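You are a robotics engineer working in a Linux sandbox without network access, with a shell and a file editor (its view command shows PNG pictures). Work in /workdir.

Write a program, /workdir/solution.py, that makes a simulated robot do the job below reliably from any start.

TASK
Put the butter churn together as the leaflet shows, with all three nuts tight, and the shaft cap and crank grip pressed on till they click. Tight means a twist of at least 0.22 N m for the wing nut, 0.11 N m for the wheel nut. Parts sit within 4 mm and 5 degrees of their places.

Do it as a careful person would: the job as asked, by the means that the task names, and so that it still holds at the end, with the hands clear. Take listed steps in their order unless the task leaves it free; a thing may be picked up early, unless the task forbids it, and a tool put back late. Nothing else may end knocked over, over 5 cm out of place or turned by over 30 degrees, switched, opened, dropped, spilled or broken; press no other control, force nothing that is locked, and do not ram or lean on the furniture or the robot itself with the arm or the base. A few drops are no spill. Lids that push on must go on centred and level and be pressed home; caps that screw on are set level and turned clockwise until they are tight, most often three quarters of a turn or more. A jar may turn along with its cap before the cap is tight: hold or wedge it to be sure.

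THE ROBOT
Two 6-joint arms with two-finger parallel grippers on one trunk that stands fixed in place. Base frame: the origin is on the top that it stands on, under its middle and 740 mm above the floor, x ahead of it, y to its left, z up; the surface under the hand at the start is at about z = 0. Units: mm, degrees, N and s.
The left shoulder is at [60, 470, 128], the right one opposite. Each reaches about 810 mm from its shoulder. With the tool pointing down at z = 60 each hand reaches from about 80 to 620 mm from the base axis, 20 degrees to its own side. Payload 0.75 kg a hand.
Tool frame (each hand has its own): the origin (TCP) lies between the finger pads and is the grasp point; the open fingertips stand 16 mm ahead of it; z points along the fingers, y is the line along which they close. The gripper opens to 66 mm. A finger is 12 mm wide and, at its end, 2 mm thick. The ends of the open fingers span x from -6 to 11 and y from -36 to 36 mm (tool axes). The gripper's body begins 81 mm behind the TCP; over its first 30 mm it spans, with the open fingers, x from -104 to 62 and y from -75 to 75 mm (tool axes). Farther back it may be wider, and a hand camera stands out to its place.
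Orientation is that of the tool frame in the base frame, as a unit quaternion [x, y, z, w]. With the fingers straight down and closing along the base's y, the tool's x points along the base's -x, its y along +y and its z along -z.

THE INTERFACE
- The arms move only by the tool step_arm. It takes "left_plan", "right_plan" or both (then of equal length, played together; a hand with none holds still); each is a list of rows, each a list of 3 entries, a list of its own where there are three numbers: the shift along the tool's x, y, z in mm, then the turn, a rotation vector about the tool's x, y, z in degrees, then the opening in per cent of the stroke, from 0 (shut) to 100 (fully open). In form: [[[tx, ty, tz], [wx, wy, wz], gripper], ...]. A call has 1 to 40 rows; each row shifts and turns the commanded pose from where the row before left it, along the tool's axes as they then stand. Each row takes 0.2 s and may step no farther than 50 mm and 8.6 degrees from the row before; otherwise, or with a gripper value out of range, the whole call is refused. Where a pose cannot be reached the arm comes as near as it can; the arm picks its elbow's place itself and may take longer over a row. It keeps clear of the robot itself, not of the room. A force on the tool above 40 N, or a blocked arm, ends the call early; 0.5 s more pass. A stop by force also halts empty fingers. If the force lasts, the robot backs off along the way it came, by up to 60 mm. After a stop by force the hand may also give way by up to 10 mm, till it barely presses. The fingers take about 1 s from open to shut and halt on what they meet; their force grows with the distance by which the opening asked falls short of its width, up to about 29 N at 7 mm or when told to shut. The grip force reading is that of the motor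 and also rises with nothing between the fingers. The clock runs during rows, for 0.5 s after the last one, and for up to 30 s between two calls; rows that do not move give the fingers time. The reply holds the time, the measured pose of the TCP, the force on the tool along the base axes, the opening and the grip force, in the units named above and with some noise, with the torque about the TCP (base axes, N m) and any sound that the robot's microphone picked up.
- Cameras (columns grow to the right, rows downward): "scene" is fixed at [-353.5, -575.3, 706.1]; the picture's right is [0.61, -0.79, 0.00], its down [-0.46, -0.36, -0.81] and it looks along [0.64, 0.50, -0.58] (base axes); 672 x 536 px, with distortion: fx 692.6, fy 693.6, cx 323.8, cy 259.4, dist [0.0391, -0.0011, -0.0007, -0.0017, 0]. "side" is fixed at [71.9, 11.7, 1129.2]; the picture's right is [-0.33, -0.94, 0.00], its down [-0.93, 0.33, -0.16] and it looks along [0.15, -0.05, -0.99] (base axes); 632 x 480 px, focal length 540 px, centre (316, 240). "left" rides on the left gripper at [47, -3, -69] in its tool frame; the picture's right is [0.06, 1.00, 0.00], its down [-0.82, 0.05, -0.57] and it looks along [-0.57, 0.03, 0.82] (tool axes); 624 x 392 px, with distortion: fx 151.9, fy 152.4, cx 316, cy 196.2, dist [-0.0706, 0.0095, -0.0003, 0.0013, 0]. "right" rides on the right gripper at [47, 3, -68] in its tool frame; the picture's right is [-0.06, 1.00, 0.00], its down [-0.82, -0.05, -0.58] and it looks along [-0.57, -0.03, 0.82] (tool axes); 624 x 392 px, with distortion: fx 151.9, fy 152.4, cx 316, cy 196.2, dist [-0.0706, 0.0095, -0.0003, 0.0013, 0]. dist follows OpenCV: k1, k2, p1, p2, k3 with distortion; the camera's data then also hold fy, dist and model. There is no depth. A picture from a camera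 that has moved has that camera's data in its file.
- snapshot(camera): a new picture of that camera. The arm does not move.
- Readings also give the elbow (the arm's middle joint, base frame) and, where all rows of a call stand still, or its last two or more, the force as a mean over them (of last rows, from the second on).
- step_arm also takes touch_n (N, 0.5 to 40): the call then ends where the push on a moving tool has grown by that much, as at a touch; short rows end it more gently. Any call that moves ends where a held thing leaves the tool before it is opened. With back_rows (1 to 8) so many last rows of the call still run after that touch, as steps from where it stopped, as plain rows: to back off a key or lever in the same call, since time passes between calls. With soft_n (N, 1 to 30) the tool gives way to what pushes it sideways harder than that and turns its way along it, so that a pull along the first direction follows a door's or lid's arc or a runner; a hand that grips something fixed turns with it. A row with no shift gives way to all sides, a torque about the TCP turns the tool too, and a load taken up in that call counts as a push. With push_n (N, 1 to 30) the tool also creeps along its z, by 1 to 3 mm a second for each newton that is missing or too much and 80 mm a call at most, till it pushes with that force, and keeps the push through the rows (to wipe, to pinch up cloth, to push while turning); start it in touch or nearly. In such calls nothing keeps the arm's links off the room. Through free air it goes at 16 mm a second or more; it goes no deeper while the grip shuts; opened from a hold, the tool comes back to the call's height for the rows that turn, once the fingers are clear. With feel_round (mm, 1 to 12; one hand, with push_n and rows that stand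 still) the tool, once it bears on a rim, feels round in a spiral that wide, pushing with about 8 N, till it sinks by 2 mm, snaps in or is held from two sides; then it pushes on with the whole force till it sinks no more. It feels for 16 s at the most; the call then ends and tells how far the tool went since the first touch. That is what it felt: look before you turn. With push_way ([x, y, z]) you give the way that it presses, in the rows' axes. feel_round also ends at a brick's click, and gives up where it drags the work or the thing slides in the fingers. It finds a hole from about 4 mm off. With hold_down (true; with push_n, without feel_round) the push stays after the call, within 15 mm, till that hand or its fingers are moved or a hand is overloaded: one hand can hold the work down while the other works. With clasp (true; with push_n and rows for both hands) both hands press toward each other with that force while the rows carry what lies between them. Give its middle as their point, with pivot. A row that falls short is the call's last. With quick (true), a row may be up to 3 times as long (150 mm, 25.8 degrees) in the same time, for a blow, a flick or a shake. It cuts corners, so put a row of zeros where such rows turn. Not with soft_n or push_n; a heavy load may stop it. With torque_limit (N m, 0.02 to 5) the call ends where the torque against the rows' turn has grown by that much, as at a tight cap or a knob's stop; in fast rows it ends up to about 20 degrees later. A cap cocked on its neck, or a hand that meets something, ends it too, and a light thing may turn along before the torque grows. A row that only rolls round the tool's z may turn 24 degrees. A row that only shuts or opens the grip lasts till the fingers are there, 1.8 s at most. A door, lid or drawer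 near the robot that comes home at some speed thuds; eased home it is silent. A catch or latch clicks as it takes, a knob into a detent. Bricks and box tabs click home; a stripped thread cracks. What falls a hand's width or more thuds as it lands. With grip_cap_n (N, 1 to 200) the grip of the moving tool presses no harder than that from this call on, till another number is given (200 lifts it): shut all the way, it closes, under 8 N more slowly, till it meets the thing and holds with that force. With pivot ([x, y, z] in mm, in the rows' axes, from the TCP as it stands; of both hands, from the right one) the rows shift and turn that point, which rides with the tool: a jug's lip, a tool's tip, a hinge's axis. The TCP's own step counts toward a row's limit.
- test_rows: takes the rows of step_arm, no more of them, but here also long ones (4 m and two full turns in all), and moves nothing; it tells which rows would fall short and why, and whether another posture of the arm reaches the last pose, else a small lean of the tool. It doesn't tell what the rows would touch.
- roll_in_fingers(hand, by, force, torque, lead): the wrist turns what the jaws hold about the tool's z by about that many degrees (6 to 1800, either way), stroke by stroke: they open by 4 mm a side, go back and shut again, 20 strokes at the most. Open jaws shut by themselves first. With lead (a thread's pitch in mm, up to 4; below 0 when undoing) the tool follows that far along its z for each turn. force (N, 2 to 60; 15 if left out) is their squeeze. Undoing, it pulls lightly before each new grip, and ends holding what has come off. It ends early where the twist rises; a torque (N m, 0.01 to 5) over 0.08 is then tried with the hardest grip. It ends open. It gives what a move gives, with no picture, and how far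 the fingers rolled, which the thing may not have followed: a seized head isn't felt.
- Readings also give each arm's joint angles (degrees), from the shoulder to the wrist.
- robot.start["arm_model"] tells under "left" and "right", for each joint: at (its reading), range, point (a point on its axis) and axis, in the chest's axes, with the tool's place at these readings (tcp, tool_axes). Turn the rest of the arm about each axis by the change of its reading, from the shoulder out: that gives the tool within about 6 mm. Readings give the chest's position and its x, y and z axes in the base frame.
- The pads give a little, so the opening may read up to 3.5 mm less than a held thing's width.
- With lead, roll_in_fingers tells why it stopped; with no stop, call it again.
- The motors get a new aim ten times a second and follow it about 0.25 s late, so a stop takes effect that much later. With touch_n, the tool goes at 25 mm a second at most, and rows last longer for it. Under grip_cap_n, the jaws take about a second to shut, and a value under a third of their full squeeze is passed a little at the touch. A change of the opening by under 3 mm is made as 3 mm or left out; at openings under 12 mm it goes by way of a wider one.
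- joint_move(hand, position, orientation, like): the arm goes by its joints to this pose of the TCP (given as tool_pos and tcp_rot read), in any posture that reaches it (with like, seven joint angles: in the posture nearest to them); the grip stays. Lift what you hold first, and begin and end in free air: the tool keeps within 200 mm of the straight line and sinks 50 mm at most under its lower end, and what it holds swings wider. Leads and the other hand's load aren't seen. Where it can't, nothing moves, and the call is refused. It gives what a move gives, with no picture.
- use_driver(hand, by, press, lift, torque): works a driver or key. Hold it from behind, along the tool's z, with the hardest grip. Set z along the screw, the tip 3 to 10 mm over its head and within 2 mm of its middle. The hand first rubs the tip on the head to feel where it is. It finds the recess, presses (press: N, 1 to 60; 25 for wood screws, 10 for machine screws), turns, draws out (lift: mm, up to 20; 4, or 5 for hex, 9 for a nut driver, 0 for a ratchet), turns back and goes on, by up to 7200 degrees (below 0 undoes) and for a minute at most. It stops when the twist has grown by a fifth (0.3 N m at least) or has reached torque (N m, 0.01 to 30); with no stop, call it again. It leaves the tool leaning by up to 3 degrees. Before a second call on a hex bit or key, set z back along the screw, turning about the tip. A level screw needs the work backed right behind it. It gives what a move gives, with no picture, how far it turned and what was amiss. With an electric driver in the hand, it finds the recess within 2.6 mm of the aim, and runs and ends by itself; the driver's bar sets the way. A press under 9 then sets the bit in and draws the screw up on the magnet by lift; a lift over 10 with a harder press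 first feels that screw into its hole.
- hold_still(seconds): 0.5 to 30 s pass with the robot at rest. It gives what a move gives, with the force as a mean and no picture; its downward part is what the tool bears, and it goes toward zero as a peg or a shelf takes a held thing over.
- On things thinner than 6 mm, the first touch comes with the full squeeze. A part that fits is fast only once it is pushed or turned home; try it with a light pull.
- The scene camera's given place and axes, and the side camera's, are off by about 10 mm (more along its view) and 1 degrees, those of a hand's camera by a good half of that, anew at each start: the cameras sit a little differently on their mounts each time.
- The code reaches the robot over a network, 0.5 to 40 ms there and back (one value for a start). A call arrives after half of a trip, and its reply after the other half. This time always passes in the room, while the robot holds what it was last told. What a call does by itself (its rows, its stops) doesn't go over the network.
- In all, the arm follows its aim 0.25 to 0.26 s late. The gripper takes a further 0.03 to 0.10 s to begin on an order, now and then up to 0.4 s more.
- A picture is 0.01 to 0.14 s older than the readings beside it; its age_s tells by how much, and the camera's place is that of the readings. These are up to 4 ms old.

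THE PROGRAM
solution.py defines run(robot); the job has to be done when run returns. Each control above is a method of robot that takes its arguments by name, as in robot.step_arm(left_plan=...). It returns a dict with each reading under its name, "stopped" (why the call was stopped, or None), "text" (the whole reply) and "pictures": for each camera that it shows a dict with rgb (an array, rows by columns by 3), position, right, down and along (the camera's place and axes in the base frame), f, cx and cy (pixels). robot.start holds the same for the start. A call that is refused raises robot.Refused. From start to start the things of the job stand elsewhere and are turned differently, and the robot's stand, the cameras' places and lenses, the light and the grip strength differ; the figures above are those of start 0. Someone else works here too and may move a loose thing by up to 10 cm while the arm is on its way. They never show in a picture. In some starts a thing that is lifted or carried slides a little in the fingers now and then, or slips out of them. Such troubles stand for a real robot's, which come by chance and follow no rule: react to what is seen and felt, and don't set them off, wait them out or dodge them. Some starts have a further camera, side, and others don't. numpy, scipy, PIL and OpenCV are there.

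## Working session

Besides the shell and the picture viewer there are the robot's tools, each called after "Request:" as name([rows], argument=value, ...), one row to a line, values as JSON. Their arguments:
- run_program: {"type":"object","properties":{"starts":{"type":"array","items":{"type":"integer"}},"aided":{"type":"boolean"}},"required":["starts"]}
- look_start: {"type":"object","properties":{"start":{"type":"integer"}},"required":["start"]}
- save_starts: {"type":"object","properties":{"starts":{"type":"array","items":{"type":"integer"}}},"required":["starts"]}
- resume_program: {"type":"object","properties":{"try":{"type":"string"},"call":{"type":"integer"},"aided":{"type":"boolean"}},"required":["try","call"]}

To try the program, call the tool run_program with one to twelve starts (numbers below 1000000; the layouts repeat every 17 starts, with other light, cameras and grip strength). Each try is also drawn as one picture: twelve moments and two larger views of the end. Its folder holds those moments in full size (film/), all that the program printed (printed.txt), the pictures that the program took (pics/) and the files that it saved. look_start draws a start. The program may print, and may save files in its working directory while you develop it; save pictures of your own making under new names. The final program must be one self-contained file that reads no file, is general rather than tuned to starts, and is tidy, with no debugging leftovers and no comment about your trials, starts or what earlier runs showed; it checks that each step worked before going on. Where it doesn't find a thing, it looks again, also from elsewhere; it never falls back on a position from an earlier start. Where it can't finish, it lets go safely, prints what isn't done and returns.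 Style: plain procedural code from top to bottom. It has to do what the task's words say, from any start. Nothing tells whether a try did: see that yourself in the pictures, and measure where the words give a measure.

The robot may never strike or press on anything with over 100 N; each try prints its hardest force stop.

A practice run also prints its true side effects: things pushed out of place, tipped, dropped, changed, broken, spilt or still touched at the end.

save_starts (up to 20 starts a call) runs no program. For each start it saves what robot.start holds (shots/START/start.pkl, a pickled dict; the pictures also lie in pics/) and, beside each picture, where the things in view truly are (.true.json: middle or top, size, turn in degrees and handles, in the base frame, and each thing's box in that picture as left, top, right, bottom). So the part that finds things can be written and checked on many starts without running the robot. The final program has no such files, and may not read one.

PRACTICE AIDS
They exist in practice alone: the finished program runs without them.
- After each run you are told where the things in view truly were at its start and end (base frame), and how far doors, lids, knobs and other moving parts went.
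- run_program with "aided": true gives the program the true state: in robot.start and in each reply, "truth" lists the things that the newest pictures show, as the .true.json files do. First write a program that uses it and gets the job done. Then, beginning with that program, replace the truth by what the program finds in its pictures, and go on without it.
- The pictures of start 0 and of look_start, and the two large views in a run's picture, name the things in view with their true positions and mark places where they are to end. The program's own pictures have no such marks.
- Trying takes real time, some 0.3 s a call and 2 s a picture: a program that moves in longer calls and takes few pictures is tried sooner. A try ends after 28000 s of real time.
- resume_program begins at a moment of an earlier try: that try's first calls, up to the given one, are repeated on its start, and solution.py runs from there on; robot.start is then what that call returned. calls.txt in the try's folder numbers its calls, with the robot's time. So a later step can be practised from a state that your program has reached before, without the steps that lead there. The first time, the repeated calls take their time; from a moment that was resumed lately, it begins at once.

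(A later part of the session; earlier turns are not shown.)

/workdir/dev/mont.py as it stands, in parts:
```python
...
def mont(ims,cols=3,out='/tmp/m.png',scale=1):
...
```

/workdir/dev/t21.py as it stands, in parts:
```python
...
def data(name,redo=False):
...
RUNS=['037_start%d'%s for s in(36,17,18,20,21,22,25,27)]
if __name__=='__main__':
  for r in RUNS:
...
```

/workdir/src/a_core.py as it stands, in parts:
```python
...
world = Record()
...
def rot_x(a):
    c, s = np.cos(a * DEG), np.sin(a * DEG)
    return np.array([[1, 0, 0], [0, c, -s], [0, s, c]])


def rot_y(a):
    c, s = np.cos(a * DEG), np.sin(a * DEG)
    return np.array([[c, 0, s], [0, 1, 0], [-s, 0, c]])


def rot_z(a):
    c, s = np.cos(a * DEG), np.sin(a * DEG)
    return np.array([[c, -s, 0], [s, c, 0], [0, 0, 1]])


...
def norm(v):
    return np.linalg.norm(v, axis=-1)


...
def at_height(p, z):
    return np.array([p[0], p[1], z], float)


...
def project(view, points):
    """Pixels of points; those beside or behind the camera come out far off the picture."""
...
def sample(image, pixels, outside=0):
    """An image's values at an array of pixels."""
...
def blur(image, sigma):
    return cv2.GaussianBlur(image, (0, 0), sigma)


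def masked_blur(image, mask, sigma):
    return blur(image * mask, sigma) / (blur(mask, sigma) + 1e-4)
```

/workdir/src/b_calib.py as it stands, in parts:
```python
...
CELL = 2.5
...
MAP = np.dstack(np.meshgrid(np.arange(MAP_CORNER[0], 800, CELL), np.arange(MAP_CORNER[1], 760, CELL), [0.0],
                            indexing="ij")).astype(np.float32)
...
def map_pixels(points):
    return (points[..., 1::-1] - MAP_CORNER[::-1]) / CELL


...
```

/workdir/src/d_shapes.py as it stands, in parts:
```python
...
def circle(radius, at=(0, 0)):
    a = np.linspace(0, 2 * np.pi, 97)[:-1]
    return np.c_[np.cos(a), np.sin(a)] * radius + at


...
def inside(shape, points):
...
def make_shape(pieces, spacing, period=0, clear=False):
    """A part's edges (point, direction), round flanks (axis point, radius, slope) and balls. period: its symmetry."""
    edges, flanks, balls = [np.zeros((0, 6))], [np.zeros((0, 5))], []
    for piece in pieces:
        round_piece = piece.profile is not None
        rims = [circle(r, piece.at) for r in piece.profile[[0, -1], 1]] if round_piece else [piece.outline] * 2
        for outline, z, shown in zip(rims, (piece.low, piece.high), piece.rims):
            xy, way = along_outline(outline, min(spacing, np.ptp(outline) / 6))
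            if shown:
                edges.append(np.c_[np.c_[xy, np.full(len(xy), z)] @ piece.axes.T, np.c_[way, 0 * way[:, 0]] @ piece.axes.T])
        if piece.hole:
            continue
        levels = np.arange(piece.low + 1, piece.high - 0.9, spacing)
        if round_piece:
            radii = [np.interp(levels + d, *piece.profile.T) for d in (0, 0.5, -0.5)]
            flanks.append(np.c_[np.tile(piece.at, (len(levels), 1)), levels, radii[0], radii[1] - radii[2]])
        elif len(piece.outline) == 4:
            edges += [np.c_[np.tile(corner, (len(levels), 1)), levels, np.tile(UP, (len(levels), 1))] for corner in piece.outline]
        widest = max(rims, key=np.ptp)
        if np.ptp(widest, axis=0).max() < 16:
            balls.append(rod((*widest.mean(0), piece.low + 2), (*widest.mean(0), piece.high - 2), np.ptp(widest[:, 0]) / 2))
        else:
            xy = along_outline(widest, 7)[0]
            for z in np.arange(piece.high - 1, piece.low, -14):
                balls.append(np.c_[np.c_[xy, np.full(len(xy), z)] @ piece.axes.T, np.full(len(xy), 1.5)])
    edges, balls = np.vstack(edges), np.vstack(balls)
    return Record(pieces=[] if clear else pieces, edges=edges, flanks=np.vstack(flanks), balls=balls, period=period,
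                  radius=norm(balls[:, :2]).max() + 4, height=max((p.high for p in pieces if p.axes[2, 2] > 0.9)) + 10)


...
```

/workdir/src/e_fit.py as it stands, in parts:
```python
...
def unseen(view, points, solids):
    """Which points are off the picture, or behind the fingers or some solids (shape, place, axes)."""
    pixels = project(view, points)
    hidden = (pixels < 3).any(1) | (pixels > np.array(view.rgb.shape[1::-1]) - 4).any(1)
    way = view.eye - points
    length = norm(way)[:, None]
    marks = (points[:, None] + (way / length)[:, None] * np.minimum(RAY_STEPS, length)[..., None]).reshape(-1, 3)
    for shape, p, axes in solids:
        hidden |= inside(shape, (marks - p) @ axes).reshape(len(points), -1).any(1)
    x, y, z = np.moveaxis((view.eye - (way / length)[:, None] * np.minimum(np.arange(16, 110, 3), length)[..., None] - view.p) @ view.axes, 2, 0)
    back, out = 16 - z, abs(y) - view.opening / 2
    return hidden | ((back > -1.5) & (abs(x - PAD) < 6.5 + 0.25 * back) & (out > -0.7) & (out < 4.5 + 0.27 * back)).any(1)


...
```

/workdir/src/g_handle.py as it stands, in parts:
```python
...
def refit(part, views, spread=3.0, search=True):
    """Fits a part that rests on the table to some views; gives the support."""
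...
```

View /tmp/m.png

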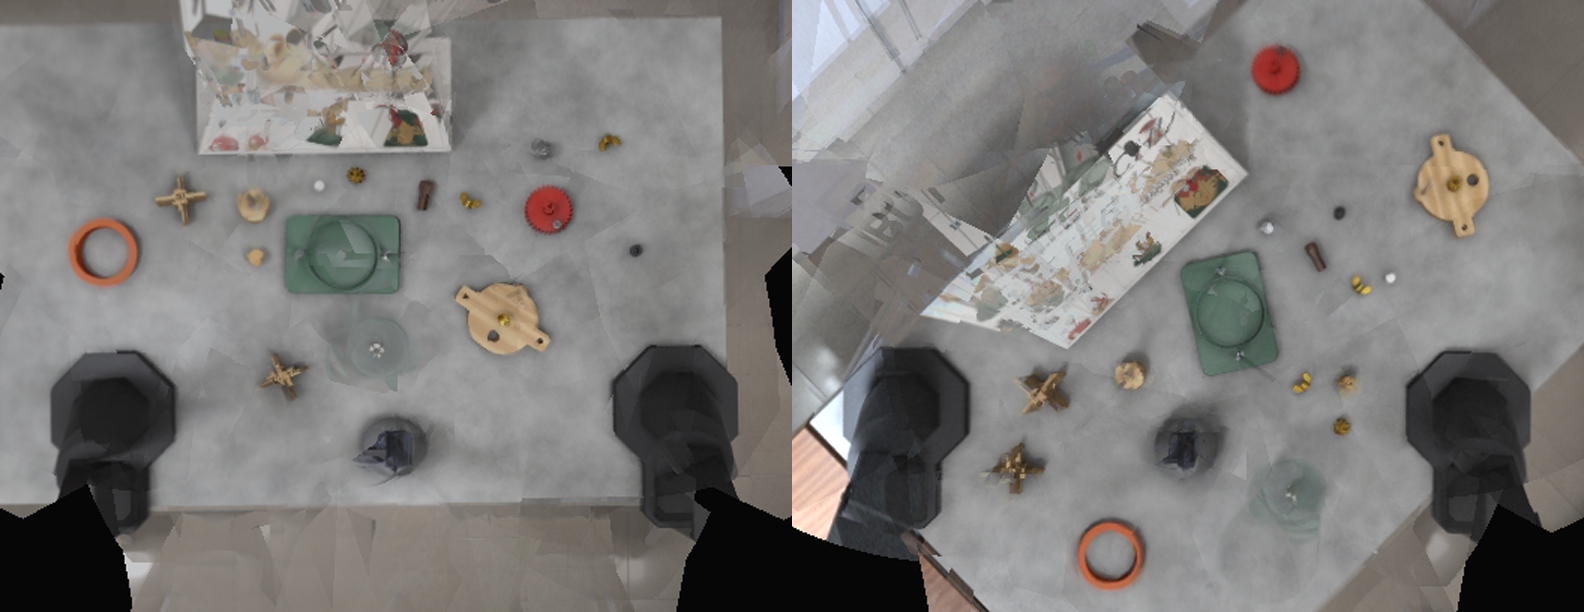

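```bash
cd /workdir; cat > src/k_find.py <<'E'


# ---------------------------------------------------------------- finding the parts

# The range of each part's colour against the table's, in logarithms: lightness, red over green, green over blue.
BRASS = (-0.95, -0.1), (0.12, 0.35), (0.4, 1.1)
PALE_WOOD = (-0.35, 0.2), (0.1, 0.25), (0.19, 0.38)
COLOURS = {
    "base": ((-0.5, -0.1), (-0.26, -0.13), (0.03, 0.14)),
    "lid": PALE_WOOD,
    "seal": ((-0.6, -0.1), (0.4, 0.9), (0.22, 0.55)),
    "wheel": ((-0.8, -0.1), (0.55, 1.4), (-0.05, 0.16)),
    "jar": ((-0.2, 0.0), (-0.12, -0.04), (-0.01, 0.03)),
    "paddle": ((-1.1, 0.1), (0.1, 0.27), (0.2, 0.45)),
    "holder": PALE_WOOD,
    "grip": ((-1.1, -0.5), (0.12, 0.35), (0.02, 0.16)),
    "cork": ((-0.4, 0.15), (0.15, 0.28), (0.26, 0.42)),
    "wing nut": BRASS,
    "pinion": BRASS,
    "spacer": ((-1.5, -0.4), (-0.04, 0.04), (-0.05, 0.04)),
    "cap": ((0.17, 0.7), (-0.04, 0.04), (-0.04, 0.04)),
    "wheel nut": ((-0.5, 0.25), (-0.04, 0.04), (-0.05, 0.04)),
}
TABLE_COLOUR = (-0.07, 0.07), (-0.02, 0.02), (-0.02, 0.02)
# How the parts that do not stand upright rest: their axes and the height of their origin.
LYING = {"wing nut": (rot_x(90), 7.8), "grip": (rot_y(86), 7.5)}


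def top_view(views):
    """The table as seen from above: colour against the table's, and how much the views disagree; nan where unseen."""
    grid, layers, weights = MAP + np.float32([0, 0, 7]), [], []
    for view in views:
        pixels, distance = project(view, grid), norm(grid - view.eye)
        shown = (pixels > 2).all(2) & (pixels < [view.rgb.shape[1] - 3, 175]).all(2) & (distance < 1.9 * view.eye[2])
        tones = np.log(view.rgb.astype(np.float32) + 6) - np.float32(view.table_light + view.table_hue)
        layers.append(sample(tones, pixels))
        weights.append(np.float32(shown * view.eye[2] ** 2 / distance ** 4))
    best = np.argsort(-np.array(weights), 0)[:5]
    count = (np.array(weights) > 0).sum(0).clip(0, 5)
    layers = np.take_along_axis(np.array(layers), best[..., None], 0)
    layers[np.arange(len(best))[:, None, None] >= count] = np.inf
    tones = np.take_along_axis(np.sort(layers, 0), ((count - 1).clip(0) // 2)[None, ..., None], 0)[0]
    tones[count == 0] = -3
    light = tones.mean(2)
    grey = np.float32((abs(tones - light[..., None]).max(2) < 0.04) & (abs(light) < 0.6))
    around = masked_blur(light, grey, 10)
    around = masked_blur(light, grey * (abs(light - around) < 0.1), 8)
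    return np.dstack([light - around, tones[..., 0] - tones[..., 1], tones[..., 1] - tones[..., 2]])


def likeness(top, colour):
    """How well each cell of the top view agrees with a range of colours, from 0 to 1."""
    low, high = np.float32(colour).T
    off = np.maximum(np.maximum(low - top, top - high), 0) / (np.float32([0.03, 0.006, 0.006]) + 0.12 * np.minimum(abs(low), abs(high)))
    return np.exp(-0.5 * (off ** 2).sum(2))


def silhouette(shape, p, axes, half):
    """The cells round the origin that a part covers."""
    marks = np.arange(-3 * half - 1, 3 * half + 2) * CELL / 3
    points = np.stack(np.meshgrid(marks, marks, [2.0, 7.0, 12.0], indexing="ij"), -1)
    covered = inside(shape, (points.reshape(-1, 3) - p) @ axes).reshape(points.shape[:3]).any(2)
    return cv2.resize(np.float32(covered), (2 * half + 1,) * 2, interpolation=cv2.INTER_AREA)


def candidates(name, top, free, count):
    """The likeliest poses of a kind of part in the top view, with their scores."""
    shape = world.shapes[name]
    axes, z = LYING.get(name, (np.eye(3), 0))
    p = at_height(-axes[:, 2] * (shape.height - 10) / 2, z)
    half = int(max(shape.radius, 25) / CELL) + 12
    body = silhouette(shape, p, axes, half)
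    away = ndimage.distance_transform_edt(body < 0.3) * CELL
    rim = np.float32((away > 3) & (away < 11) if name != "jar" else (away > 15) & (away < 28))
    like, table = likeness(top, COLOURS[name]) * free, likeness(top, TABLE_COLOUR)
    if name == "wheel nut":
        like *= np.clip(blur(1 - table, 1) * 2, 0, 1)
    like, unlike = like * (1 - table), np.maximum(like * (1 - table), 0.5 * (1 - likeness(top, SHADED_TABLE)))
    period = 360 if name in LYING else shape.period if shape.radius > 42 and name != "wheel" else 0
    yaws = np.arange(0, max(period, 1), 6 if shape.radius > 60 else 15)
    scores = []
    for yaw in yaws:
        turn = cv2.getRotationMatrix2D((half, half), float(yaw), 1)
        kernels = [cv2.warpAffine(k, turn, k.shape) / k.sum() for k in (body, rim)]
        scores.append(cv2.filter2D(like, -1, kernels[0]) - cv2.filter2D(unlike, -1, kernels[1]))
    score, found = np.max(scores, 0), []
    for _ in range(count):
        cell = np.unravel_index(score.argmax(), score.shape)
        turn = rot_z(yaws[np.argmax([s[cell] for s in scores])])
        found.append(Record(name=name, shape=shape, p=MAP[cell] + turn @ p, axes=turn @ axes, score=float(score[cell]),
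                            middle=MAP[cell].astype(float)))
        score[norm(MAP - MAP[cell]) < max(1.2 * shape.radius, 25)] = -1
    return found


SHADED_TABLE = (-0.3, 0.12), (-0.03, 0.03), (-0.03, 0.03)
E
python3 - <<'E'
import re
s=open('/workdir/src/d_shapes.py').read()
s=s.replace("return Record(pieces=[] if clear else pieces, edges","return Record(pieces=pieces, clear=clear, edges")
open('/workdir/src/d_shapes.py','w').write(s)
s=open('/workdir/src/e_fit.py').read()
s=s.replace("""        hidden |= inside(shape, (marks - p) @ axes).reshape(len(points), -1).any(1)""","""        if not shape.clear:
            hidden |= inside(shape, (marks - p) @ axes).reshape(len(points), -1).any(1)""")
open('/workdir/src/e_fit.py','w').write(s)
E
cat > dev/t24.py <<'E'
from t21 import *
if __name__=='__main__':
  for r in RUNS:
    d,V,T,cal=data(r); V=[v for v in V if v.tag!='low']
    t=time.time(); top=top_view(V); t1=time.time()-t
    free=np.ones(MAP.shape[:2],'f4'); print(r)
    for name in COLOURS:
        C=candidates(name,top,free,4); tr=[(c,y) for n,c,y in T if n==name.replace('holder','shaft')]
        out=[]
        for c in C:
            e=min(norm((c.middle-x)[:2]) for x,_ in tr); o=min(T,key=lambda t:norm((c.middle-t[1])[:2]))
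            out.append('%.2f:%s'%(c.score,'OK%.0f'%e if e<15 else o[0] if norm((c.middle-o[1])[:2])<60 else '-'))
        print('  %-9s'%name,' '.join(out),end=' |' if list(COLOURS).index(name)%2==0 else '\n')
        for x,_ in tr:
            if name in('base','lid','seal','wheel','paddle','holder'): free[norm(MAP[...,:2]-x[:2])<{'base':65,'lid':90,'seal':58,'wheel':44,'paddle':42,'holder':28}[name]]=0
    print(t1,time.time()-t)
E
cd dev; python3 t24.py
```

```text
037_start36
  base      0.83:OK2 0.03:jar 0.02:- 0.00:- |  lid       0.74:OK8 0.12:shaft 0.08:paddle 0.05:cork
  seal      0.57:OK2 0.04:- 0.03:- 0.03:- |  wheel     0.58:OK5 0.00:grip 0.00:wing nut 0.00:wing nut
  jar       0.63:OK15 0.24:- 0.14:- 0.10:- |  paddle    0.57:OK3 0.43:OK6 0.29:shaft 0.29:cork
  holder    0.54:OK6 0.26:cork 0.20:- 0.08:wing nut |  grip      0.59:grip 0.51:OK13 0.30:grip 0.21:-
  cork      0.37:- 0.37:OK3 0.13:- 0.00:- |  wing nut  0.72:OK4 0.52:OK3 0.51:pinion 0.21:cork
  pinion    0.76:OK2 0.50:wing nut 0.40:wing nut 0.27:cork |  spacer    0.95:OK2 0.58:- 0.49:- 0.46:-
  cap       0.91:OK4 0.85:wheel nut 0.76:- 0.76:- |  wheel nut 0.76:- 0.64:wheel nut 0.63:- 0.61:-
1.6108264923095703 5.886864423751831
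037_start17
  base      0.61:OK4 0.00:- 0.00:paddle 0.00:- |  lid       0.79:OK8 0.09:wing nut 0.08:paddle 0.01:pinion
  seal      0.78:OK2 0.07:- 0.06:- 0.05:- |  wheel     0.78:OK3 0.00:cork 0.00:wing nut 0.00:pinion
  jar       0.50:jar 0.18:paddle 0.07:shaft 0.06:jar |  paddle    0.36:OK7 0.25:cork 0.24:shaft 0.21:-
  holder    0.48:OK15 0.19:cork 0.14:- 0.06:pinion |  grip      0.55:grip 0.52:OK12 0.42:- 0.25:-
  cork      0.32:- 0.28:OK8 0.02:- 0.02:pinion |  wing nut  0.74:OK8 0.72:OK11 0.52:pinion 0.17:wing nut
  pinion    0.79:OK10 0.46:wing nut 0.44:wing nut 0.10:wing nut |  spacer    0.76:OK9 0.48:- 0.46:- 0.45:-
  cap       0.96:OK1 0.86:wheel nut 0.67:- 0.63:- |  wheel nut 0.65:wheel nut 0.60:cork 0.59:- 0.58:-
1.4820764064788818 5.968461990356445
037_start18
  base      0.76:OK5 0.01:cork 0.01:- 0.00:- |  lid       0.86:OK5 0.18:shaft 0.12:paddle 0.10:paddle
  seal      0.59:OK9 0.05:- 0.03:- 0.03:- |  wheel     0.75:OK10 0.00:grip 0.00:cork 0.00:wing nut
  jar       0.66:OK8 0.18:jar 0.09:- 0.06:- |  paddle    0.54:OK8 0.50:OK6 0.36:cork 0.29:shaft
  holder    0.40:cork 0.32:OK14 0.10:- 0.10:wing nut |  grip      0.52:grip 0.48:- 0.40:grip 0.38:-
  cork      0.83:OK5 0.16:- 0.00:- 0.00:- |  wing nut  0.75:OK9 0.75:OK14 0.41:pinion 0.17:wing nut
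  pinion    0.58:OK9 0.46:wing nut 0.45:wing nut 0.16:- |  spacer    0.89:OK11 0.81:- 0.57:- 0.53:-
  cap       0.90:OK7 0.69:- 0.69:- 0.66:- |  wheel nut 0.61:OK11 0.61:- 0.58:- 0.58:-
1.7867984771728516 6.454697847366333
037_start20
  base      0.74:OK3 0.05:- 0.00:- 0.00:spacer |  lid       0.81:OK1 0.16:shaft 0.16:paddle 0.11:paddle
  seal      0.59:OK6 0.05:- 0.05:- 0.03:- |  wheel     0.78:OK2 0.00:grip 0.00:pinion 0.00:wing nut
  jar       0.49:OK13 0.47:- 0.23:- 0.12:jar |  paddle    0.55:OK5 0.43:OK0 0.37:cork 0.30:shaft
  holder    0.47:OK2 0.46:cork 0.28:- 0.15:- |  grip      0.56:grip 0.48:OK12 0.25:- 0.20:-
  cork      0.74:OK8 0.35:- 0.10:wing nut 0.03:paddle |  wing nut  0.67:OK7 0.46:pinion 0.45:OK2 0.15:-
  pinion    0.71:OK3 0.44:wing nut 0.34:wing nut 0.14:- |  spacer    0.82:OK3 0.58:- 0.53:- 0.47:-
  cap       0.89:OK6 0.70:- 0.70:- 0.66:- |  wheel nut 0.68:- 0.67:wheel nut 0.61:- 0.55:-
1.6784634590148926 6.449360370635986
037_start21
  base      0.74:OK7 0.01:- 0.00:jar 0.00:grip |  lid       0.67:OK4 0.13:shaft 0.13:paddle 0.07:paddle
  seal      0.54:OK9 0.04:- 0.02:- 0.02:- |  wheel     0.75:OK3 0.00:cork 0.00:wing nut 0.00:wing nut
  jar       0.56:jar 0.28:- 0.12:- 0.09:- |  paddle    0.52:OK8 0.43:OK7 0.28:cork 0.21:-
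  holder    0.31:OK12 0.28:cork 0.21:- 0.12:- |  grip      0.61:OK6 0.53:grip 0.22:cap 0.18:cap
  cork      0.55:OK4 0.33:- 0.16:- 0.04:- |  wing nut  0.82:OK6 0.50:OK2 0.48:pinion 0.19:wing nut
  pinion    0.75:OK5 0.49:wing nut 0.40:wing nut 0.15:- |  spacer    0.87:wheel nut 0.74:OK6 0.51:- 0.48:-
  cap       0.75:- 0.66:- 0.61:OK7 0.58:grip |  wheel nut 0.77:cap 0.72:wheel nut 0.58:- 0.57:-
1.828901767730713 6.423559188842773
037_start22
  base      0.78:OK8 0.02:- 0.00:jar 0.00:paddle |  lid       0.80:OK3 0.15:paddle 0.14:shaft 0.07:paddle
  seal      0.78:OK6 0.06:- 0.06:- 0.06:- |  wheel     0.77:OK10 0.00:grip 0.00:pinion 0.00:wing nut
  jar       0.66:OK7 0.13:- 0.12:- 0.08:- |  paddle    0.62:OK5 0.53:OK4 0.35:cork 0.27:shaft
  holder    0.54:OK6 0.41:cork 0.15:- 0.12:wing nut |  grip      0.58:OK12 0.53:grip 0.22:- 0.18:-
  cork      0.74:OK11 0.37:- 0.11:- 0.04:pinion |  wing nut  0.77:OK11 0.64:OK10 0.48:pinion 0.14:wing nut
  pinion    0.72:OK11 0.44:wing nut 0.41:wing nut 0.05:- |  spacer    0.87:OK11 0.55:- 0.45:- 0.44:-
  cap       0.76:OK5 0.72:- 0.72:- 0.65:- |  wheel nut 0.82:- 0.65:wheel nut 0.57:- 0.57:shaft
1.9029617309570312 6.692996025085449
037_start25
  base      0.74:OK3 0.00:jar 0.00:paddle 0.00:paddle |  lid       0.77:OK7 0.12:shaft 0.09:paddle 0.05:paddle
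  seal      0.79:OK2 0.06:- 0.05:- 0.05:- |  wheel     0.80:OK3 0.00:grip 0.00:cork 0.00:wing nut
  jar       0.71:OK4 0.08:shaft 0.07:- 0.03:- |  paddle    0.61:OK0 0.61:OK2 0.38:cork 0.25:shaft
  holder    0.42:OK0 0.41:cork 0.10:- 0.06:- |  grip      0.51:grip 0.43:OK9 0.30:- 0.25:-
  cork      0.79:OK2 0.30:- 0.05:- 0.00:- |  wing nut  0.78:OK3 0.43:pinion 0.21:OK5 0.14:wing nut
  pinion    0.75:OK2 0.47:wing nut 0.17:wing nut 0.09:wing nut |  spacer    0.77:OK1 0.69:- 0.55:- 0.54:wheel nut
  cap       0.85:OK3 0.74:- 0.69:- 0.69:- |  wheel nut 0.62:cap 0.59:- 0.56:cork 0.52:OK11
1.80769944190979 6.353670358657837
037_start27
  base      0.80:OK3 0.05:- 0.03:- 0.01:jar |  lid       0.78:OK7 0.16:paddle 0.13:paddle 0.05:wing nut
  seal      0.61:OK4 0.05:- 0.04:- 0.04:- |  wheel     0.74:OK4 0.00:grip 0.00:cork 0.00:pinion
  jar       0.70:jar 0.17:jar 0.12:- 0.08:- |  paddle    0.53:OK4 0.51:OK6 0.34:cork 0.25:shaft
  holder    0.40:OK4 0.38:cork 0.20:- 0.13:- |  grip      0.42:OK14 0.33:OK14 0.30:- 0.27:-
  cork      0.69:OK5 0.38:- 0.29:- 0.23:- |  wing nut  0.63:OK6 0.63:OK4 0.36:pinion 0.11:wing nut
  pinion    0.51:OK3 0.43:wing nut 0.43:wing nut 0.07:- |  spacer    0.81:OK2 0.59:- 0.59:wheel nut 0.55:-
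  cap       0.95:OK3 0.87:- 0.66:- 0.64:- |  wheel nut 0.76:OK14 0.60:pinion 0.53:- 0.53:-
1.3588345050811768 5.764446496963501
```

```bash
cd /workdir/dev; cat > t25.py <<'E'
from t21 import *
ims=[]
for r in RUNS:
    d,V,T,cal=data(r); V=[v for v in V if v.tag!='low']
    top=top_view(V); l,a,b=np.moveaxis(top,2,0); g=l-a/3+b/3; im=np.clip(np.exp(np.dstack([g+a,g,g-b]))*130,0,255).astype('u1')
    for name in ('shaft','paddle','grip','cork','wing nut','pinion','spacer','cap','wheel nut','jar'):
        for n,c,y in T:
            if n==name:
                u,v=map_pixels(c); h=16 if n!='jar' else 40
                ims.append(cv2.resize(cv2.getRectSubPix(im,(2*h,2*h),(float(u),float(v))),(120,120),interpolation=cv2.INTER_CUBIC))
mont(ims,12)
E
python3 t25.py
```

```text
(no output)
```

View /tmp/m.png

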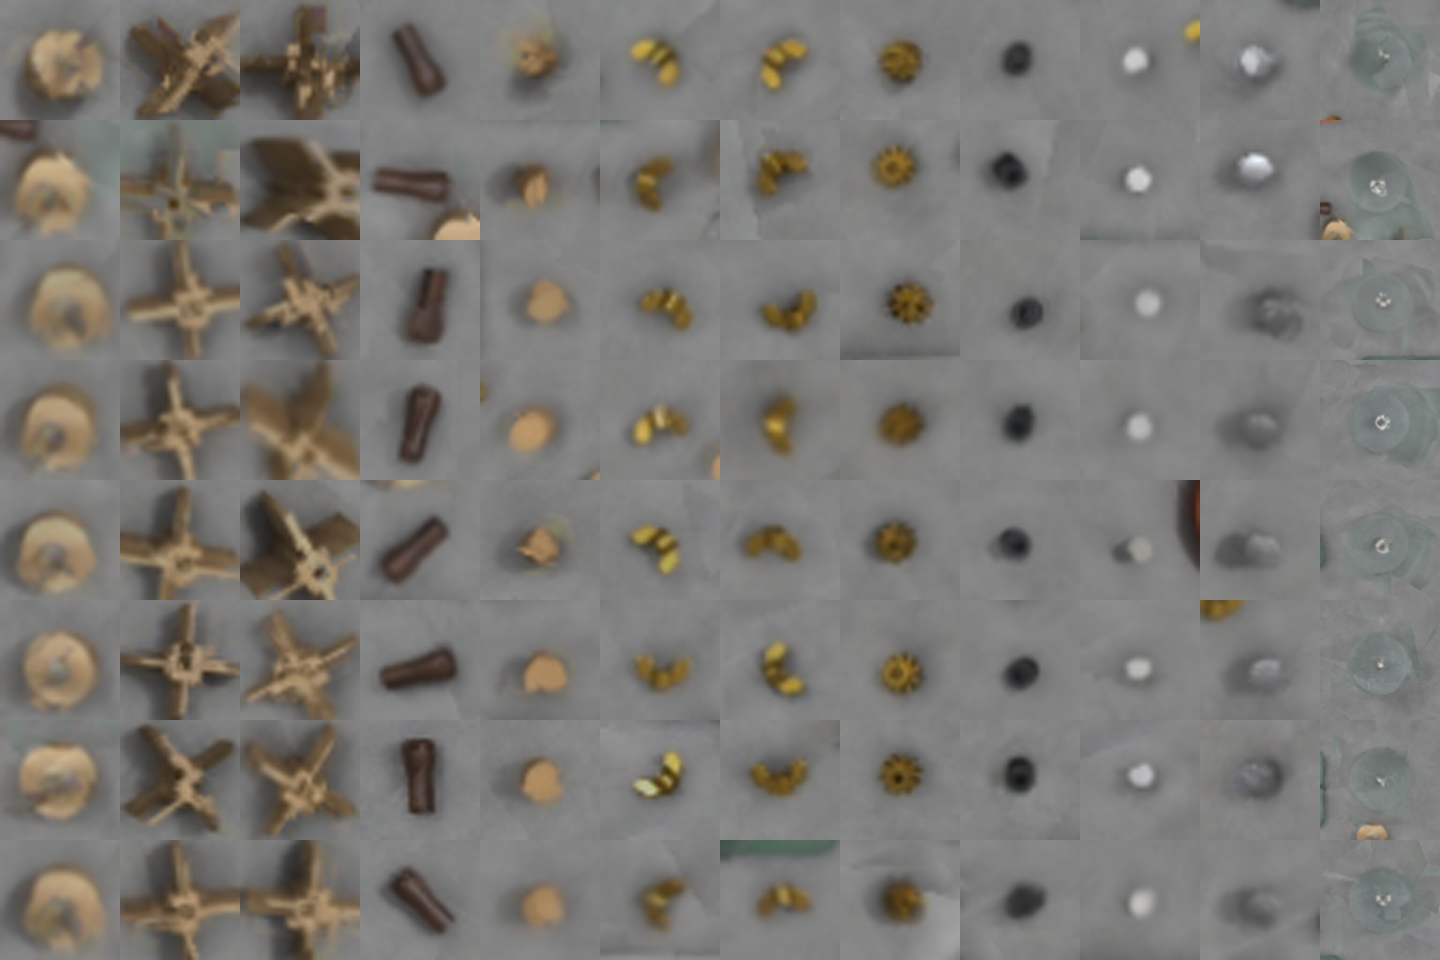

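```bash
cd /workdir/dev; cat > t26.py <<'E'
from t21 import *
d,V,T,cal=data(RUNS[2]); V=[v for v in V if v.tag!='low']
top=top_view(V); ims=[]
for name in COLOURS:
    shape=world.shapes[name]; axes, z = LYING.get(name, (np.eye(3), 0)); p = at_height(-axes[:, 2] * (shape.height - 10) / 2, z)
    half = int(max(shape.radius, 25) / CELL) + 12
    ims.append(cv2.resize((silhouette(shape,p,axes,half)*255).astype('u1'),(110,110)))
for name in COLOURS:
    c=[c for n,c,y in T if n==name.replace('holder','shaft')][0]; half = int(max(world.shapes[name].radius, 25) / CELL) + 12
    u,v=map_pixels(c); ims.append(cv2.resize(cv2.getRectSubPix((likeness(top,COLOURS[name])*255).astype('u1'),(2*half,2*half),(float(u),float(v))),(110,110)))
mont(ims,14)
E
python3 t26.py
```

```text
(no output)
```

View /tmp/m.png

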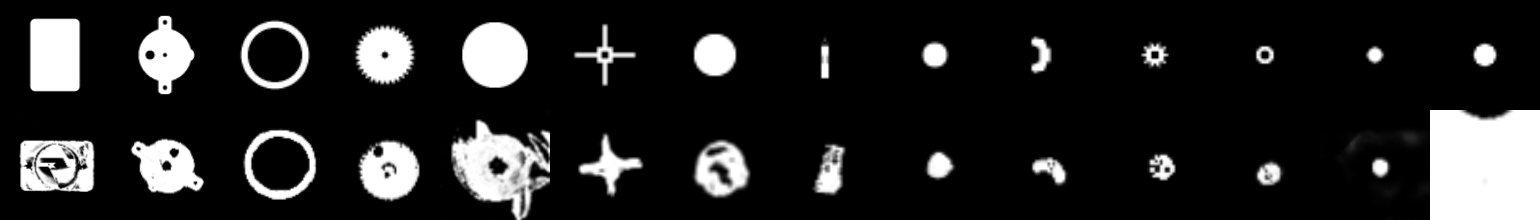

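```bash
cd /workdir; python3 - <<'E'
s=open('src/d_shapes.py').read()
s=s.replace("widest = max(rims, key=np.ptp)","widest = circle(piece.profile[:, 1].max(), piece.at) if round_piece else piece.outline")
s=s.replace("radius=norm(balls[:, :2]).max() + 4,","radius=(norm(balls[:, :2]) + balls[:, 3]).max() + 2.5,")
open('src/d_shapes.py','w').write(s)
s=open('src/k_find.py').read()
s+='''

def nearest_views(views, p, count):
    """The views that show a point of the table best."""
    shown = [view for view in views for u, v in [project(view, p)] if 20 < u < view.rgb.shape[1] - 20 and 15 < v < 170]
    return sorted(shown, key=lambda view: norm(view.eye - p))[:count]
'''
open('src/k_find.py','w').write(s)
E
cat > dev/t27.py <<'E'
from t21 import *
world.parts=[]
for r in RUNS:
    d,V,T,cal=data(r); V=[v for v in V if v.tag!='low']
    top=top_view(V); t=time.time()
    free=np.ones(MAP.shape[:2],'f4'); print(r)
    for name in COLOURS:
        big=name in('base','lid','seal','wheel')
        C=candidates(name,top,free,1 if big else 2 if name in('jar','holder','grip','cork') else 3 if name in('paddle','wing nut','pinion','spacer') else 6); tr=[(c,y) for n,c,y in T if n==name.replace('holder','shaft')]
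        out=[]
        for c in C:
            s=refit(c,nearest_views(V,c.middle,6),8 if name=='jar' else 4)
            mid=c.p+c.axes[:,2]*(c.shape.height-10)/2
            e=min(norm((mid-x)[:2]) for x,_ in tr); o=min(T,key=lambda t:norm((mid-t[1])[:2]))
            out.append('%.2f/%.2f:%s'%(c.score,s,'OK' if e<15 else o[0][:5] if norm((c.middle-o[1])[:2])<60 else '-'))
        print('  %-5s'%name[:5],' '.join(out),end=' |' if name not in('wheel','holder','wing nut','spacer','cap','wheel nut') else '\n')
        for x,_ in tr:
            if name in('base','lid','seal','wheel','paddle','holder'): free[norm(MAP[...,:2]-x[:2])<{'base':65,'lid':90,'seal':58,'wheel':44,'paddle':42,'holder':28}[name]]=0
    print(time.time()-t)
E
cd dev; python3 t27.py
```

```text
037_start36
  base  0.83/0.59:OK |  lid   0.74/0.75:OK |  seal  0.57/0.87:OK |  wheel 0.58/0.08:OK
  jar   0.63/0.41:OK 0.24/-0.01:- |  paddl 0.57/0.60:OK 0.43/0.49:OK 0.29/0.00:shaft |  holde 0.54/0.49:OK 0.26/0.19:cork
  grip  0.88/0.75:OK 0.35/0.17:grip |  cork  0.37/0.28:- 0.37/0.60:OK |  wing  0.72/0.52:OK 0.52/0.46:OK 0.51/0.21:pinio
  pinio 0.76/0.20:OK 0.50/0.12:wing  0.40/0.10:wing  |  space 0.95/0.70:OK 0.58/0.08:- 0.49/0.09:-
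  cap   0.91/0.54:OK 0.85/0.34:wheel 0.76/0.02:- 0.76/0.15:- 0.70/0.21:- 0.66/0.04:-
  wheel 0.76/0.01:- 0.64/0.09:wheel 0.63/0.07:- 0.61/0.01:- 0.58/0.16:- 0.55/0.08:cork
11.96196722984314
037_start17
  base  0.61/0.61:OK |  lid   0.79/0.70:OK |  seal  0.78/0.92:OK |  wheel 0.78/0.27:OK
  jar   0.50/0.40:OK 0.18/0.04:paddl |  paddl 0.36/0.52:OK 0.25/-0.02:cork 0.24/-0.01:shaft |  holde 0.48/0.52:OK 0.19/0.25:cork
  grip  0.77/0.77:OK 0.24/0.21:grip |  cork  0.32/0.28:- 0.28/0.69:OK |  wing  0.74/0.45:OK 0.72/0.48:OK 0.52/0.22:pinio
  pinio 0.79/0.13:OK 0.46/0.10:wing  0.44/0.08:wing  |  space 0.76/0.67:OK 0.48/0.02:- 0.46/0.14:-
  cap   0.96/0.64:OK 0.86/0.41:wheel 0.67/0.24:- 0.63/0.17:- 0.62/0.06:- 0.58/0.08:-
  wheel 0.65/0.33:OK 0.60/0.08:cork 0.59/0.02:- 0.58/0.01:- 0.58/0.10:- 0.54/0.05:-
12.264926671981812
037_start18
  base  0.76/0.62:OK |  lid   0.86/0.75:OK |  seal  0.59/0.92:OK |  wheel 0.75/0.06:OK
  jar   0.66/0.43:OK 0.18/0.00:jar |  paddl 0.54/0.63:OK 0.50/0.62:OK 0.36/-0.06:cork |  holde 0.40/0.36:cork 0.32/0.60:OK
  grip  0.74/0.75:OK 0.36/0.22:grip |  cork  0.83/0.74:OK 0.16/0.33:- |  wing  0.75/0.46:OK 0.75/0.54:OK 0.41/0.24:pinio
  pinio 0.58/0.12:OK 0.46/0.05:wing  0.45/0.09:wing  |  space 0.89/0.72:OK 0.81/0.16:- 0.57/0.05:-
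  cap   0.90/0.66:OK 0.69/0.08:- 0.69/0.05:- 0.66/0.14:- 0.63/0.12:pinio 0.62/0.07:-
  wheel 0.61/0.36:OK 0.61/0.01:- 0.58/0.09:- 0.58/0.12:- 0.55/0.07:- 0.54/0.08:-
12.525487661361694
037_start20
  base  0.74/0.64:OK |  lid   0.81/0.69:OK |  seal  0.59/0.87:OK |  wheel 0.78/0.18:OK
  jar   0.49/0.42:OK 0.47/0.02:- |  paddl 0.55/0.60:OK 0.43/0.48:OK 0.37/-0.00:cork |  holde 0.47/0.57:OK 0.46/0.27:cork
  grip  0.78/0.75:OK 0.33/0.22:grip |  cork  0.74/0.67:OK 0.35/0.13:- |  wing  0.67/0.35:OK 0.46/0.27:pinio 0.45/0.41:OK
  pinio 0.71/0.11:OK 0.44/0.10:wing  0.34/0.07:wing  |  space 0.82/0.67:OK 0.58/0.10:- 0.53/0.24:-
  cap   0.89/0.45:OK 0.70/0.09:- 0.70/0.14:- 0.66/0.16:- 0.65/0.06:- 0.64/0.09:-
  wheel 0.68/0.13:- 0.67/0.15:OK 0.61/0.03:- 0.55/0.08:- 0.54/0.19:cap 0.53/0.02:-
12.209683418273926
037_start21
  base  0.74/0.58:OK |  lid   0.67/0.75:OK |  seal  0.54/0.82:OK |  wheel 0.75/0.16:OK
  jar   0.56/0.38:OK 0.28/0.01:- |  paddl 0.52/0.58:OK 0.43/0.60:OK 0.28/-0.03:cork |  holde 0.31/0.53:OK 0.28/0.20:cork
  grip  0.88/0.65:OK 0.36/0.24:OK |  cork  0.55/0.64:OK 0.33/0.13:- |  wing  0.82/0.47:OK 0.50/0.49:OK 0.48/0.28:pinio
  pinio 0.75/0.09:OK 0.49/0.08:wing  0.40/0.09:wing  |  space 0.87/0.25:wheel 0.74/0.72:OK 0.51/0.12:-
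  cap   0.75/0.03:- 0.66/0.05:- 0.61/0.37:OK 0.58/0.23:grip 0.58/0.08:- 0.55/0.07:-
  wheel 0.77/0.25:cap 0.72/0.16:wheel 0.58/0.02:- 0.57/0.13:- 0.56/0.01:- 0.54/0.17:cork
12.883822917938232
037_start22
  base  0.78/0.60:OK |  lid   0.80/0.69:OK |  seal  0.78/0.87:OK |  wheel 0.77/0.11:OK
  jar   0.66/0.36:OK 0.13/0.01:- |  paddl 0.62/0.53:OK 0.53/0.58:OK 0.35/-0.03:cork |  holde 0.54/0.54:OK 0.41/0.27:cork
  grip  0.57/0.78:OK 0.21/0.44:grip |  cork  0.74/0.67:OK 0.37/0.27:- |  wing  0.77/0.47:OK 0.64/0.54:OK 0.48/0.25:pinio
  pinio 0.72/0.17:OK 0.44/0.13:wing  0.41/0.08:wing  |  space 0.87/0.71:OK 0.55/0.14:- 0.45/0.17:-
  cap   0.76/0.58:OK 0.72/0.07:- 0.72/0.14:- 0.65/0.13:- 0.62/0.17:- 0.61/0.07:-
  wheel 0.82/0.04:- 0.65/0.10:OK 0.57/0.03:- 0.57/0.10:shaft 0.54/0.28:cap 0.52/0.00:-
12.487016201019287
037_start25
  base  0.74/0.59:OK |  lid   0.77/0.71:OK |  seal  0.79/0.88:OK |  wheel 0.80/0.18:OK
  jar   0.71/0.35:OK 0.08/0.04:shaft |  paddl 0.61/0.57:OK 0.61/0.63:OK 0.38/-0.02:cork |  holde 0.42/0.50:OK 0.41/0.24:cork
  grip  0.65/0.77:OK 0.30/0.44:OK |  cork  0.79/0.62:OK 0.30/0.24:- |  wing  0.78/0.48:OK 0.43/0.20:pinio 0.21/0.52:OK
  pinio 0.75/0.18:OK 0.47/0.05:wing  0.17/0.11:wing  |  space 0.77/0.69:OK 0.69/0.07:- 0.55/0.06:-
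  cap   0.85/0.62:OK 0.74/0.10:- 0.69/0.10:- 0.69/0.06:- 0.68/0.02:- 0.62/0.20:-
  wheel 0.62/0.28:cap 0.59/0.06:- 0.56/0.07:cork 0.52/0.32:OK 0.51/0.05:- 0.50/0.02:-
13.008442163467407
037_start27
  base  0.80/0.52:OK |  lid   0.78/0.66:OK |  seal  0.61/0.83:OK |  wheel 0.74/0.09:OK
  jar   0.70/0.27:OK 0.17/0.04:jar |  paddl 0.53/0.48:OK 0.51/0.52:OK 0.34/-0.05:cork |  holde 0.40/0.50:OK 0.38/0.26:cork
  grip  0.62/0.69:OK 0.22/0.10:grip |  cork  0.69/0.59:OK 0.38/0.14:- |  wing  0.63/0.41:OK 0.63/0.30:OK 0.36/0.20:pinio
  pinio 0.51/0.15:OK 0.43/0.04:wing  0.43/0.07:wing  |  space 0.81/0.54:OK 0.59/0.17:- 0.59/0.27:wheel
  cap   0.95/0.59:OK 0.87/0.03:- 0.66/0.01:- 0.64/0.08:- 0.63/0.20:- 0.63/0.08:-
  wheel 0.76/0.19:OK 0.60/0.04:pinio 0.53/0.02:- 0.53/0.12:- 0.51/0.02:- 0.50/0.02:-
11.826259851455688
```

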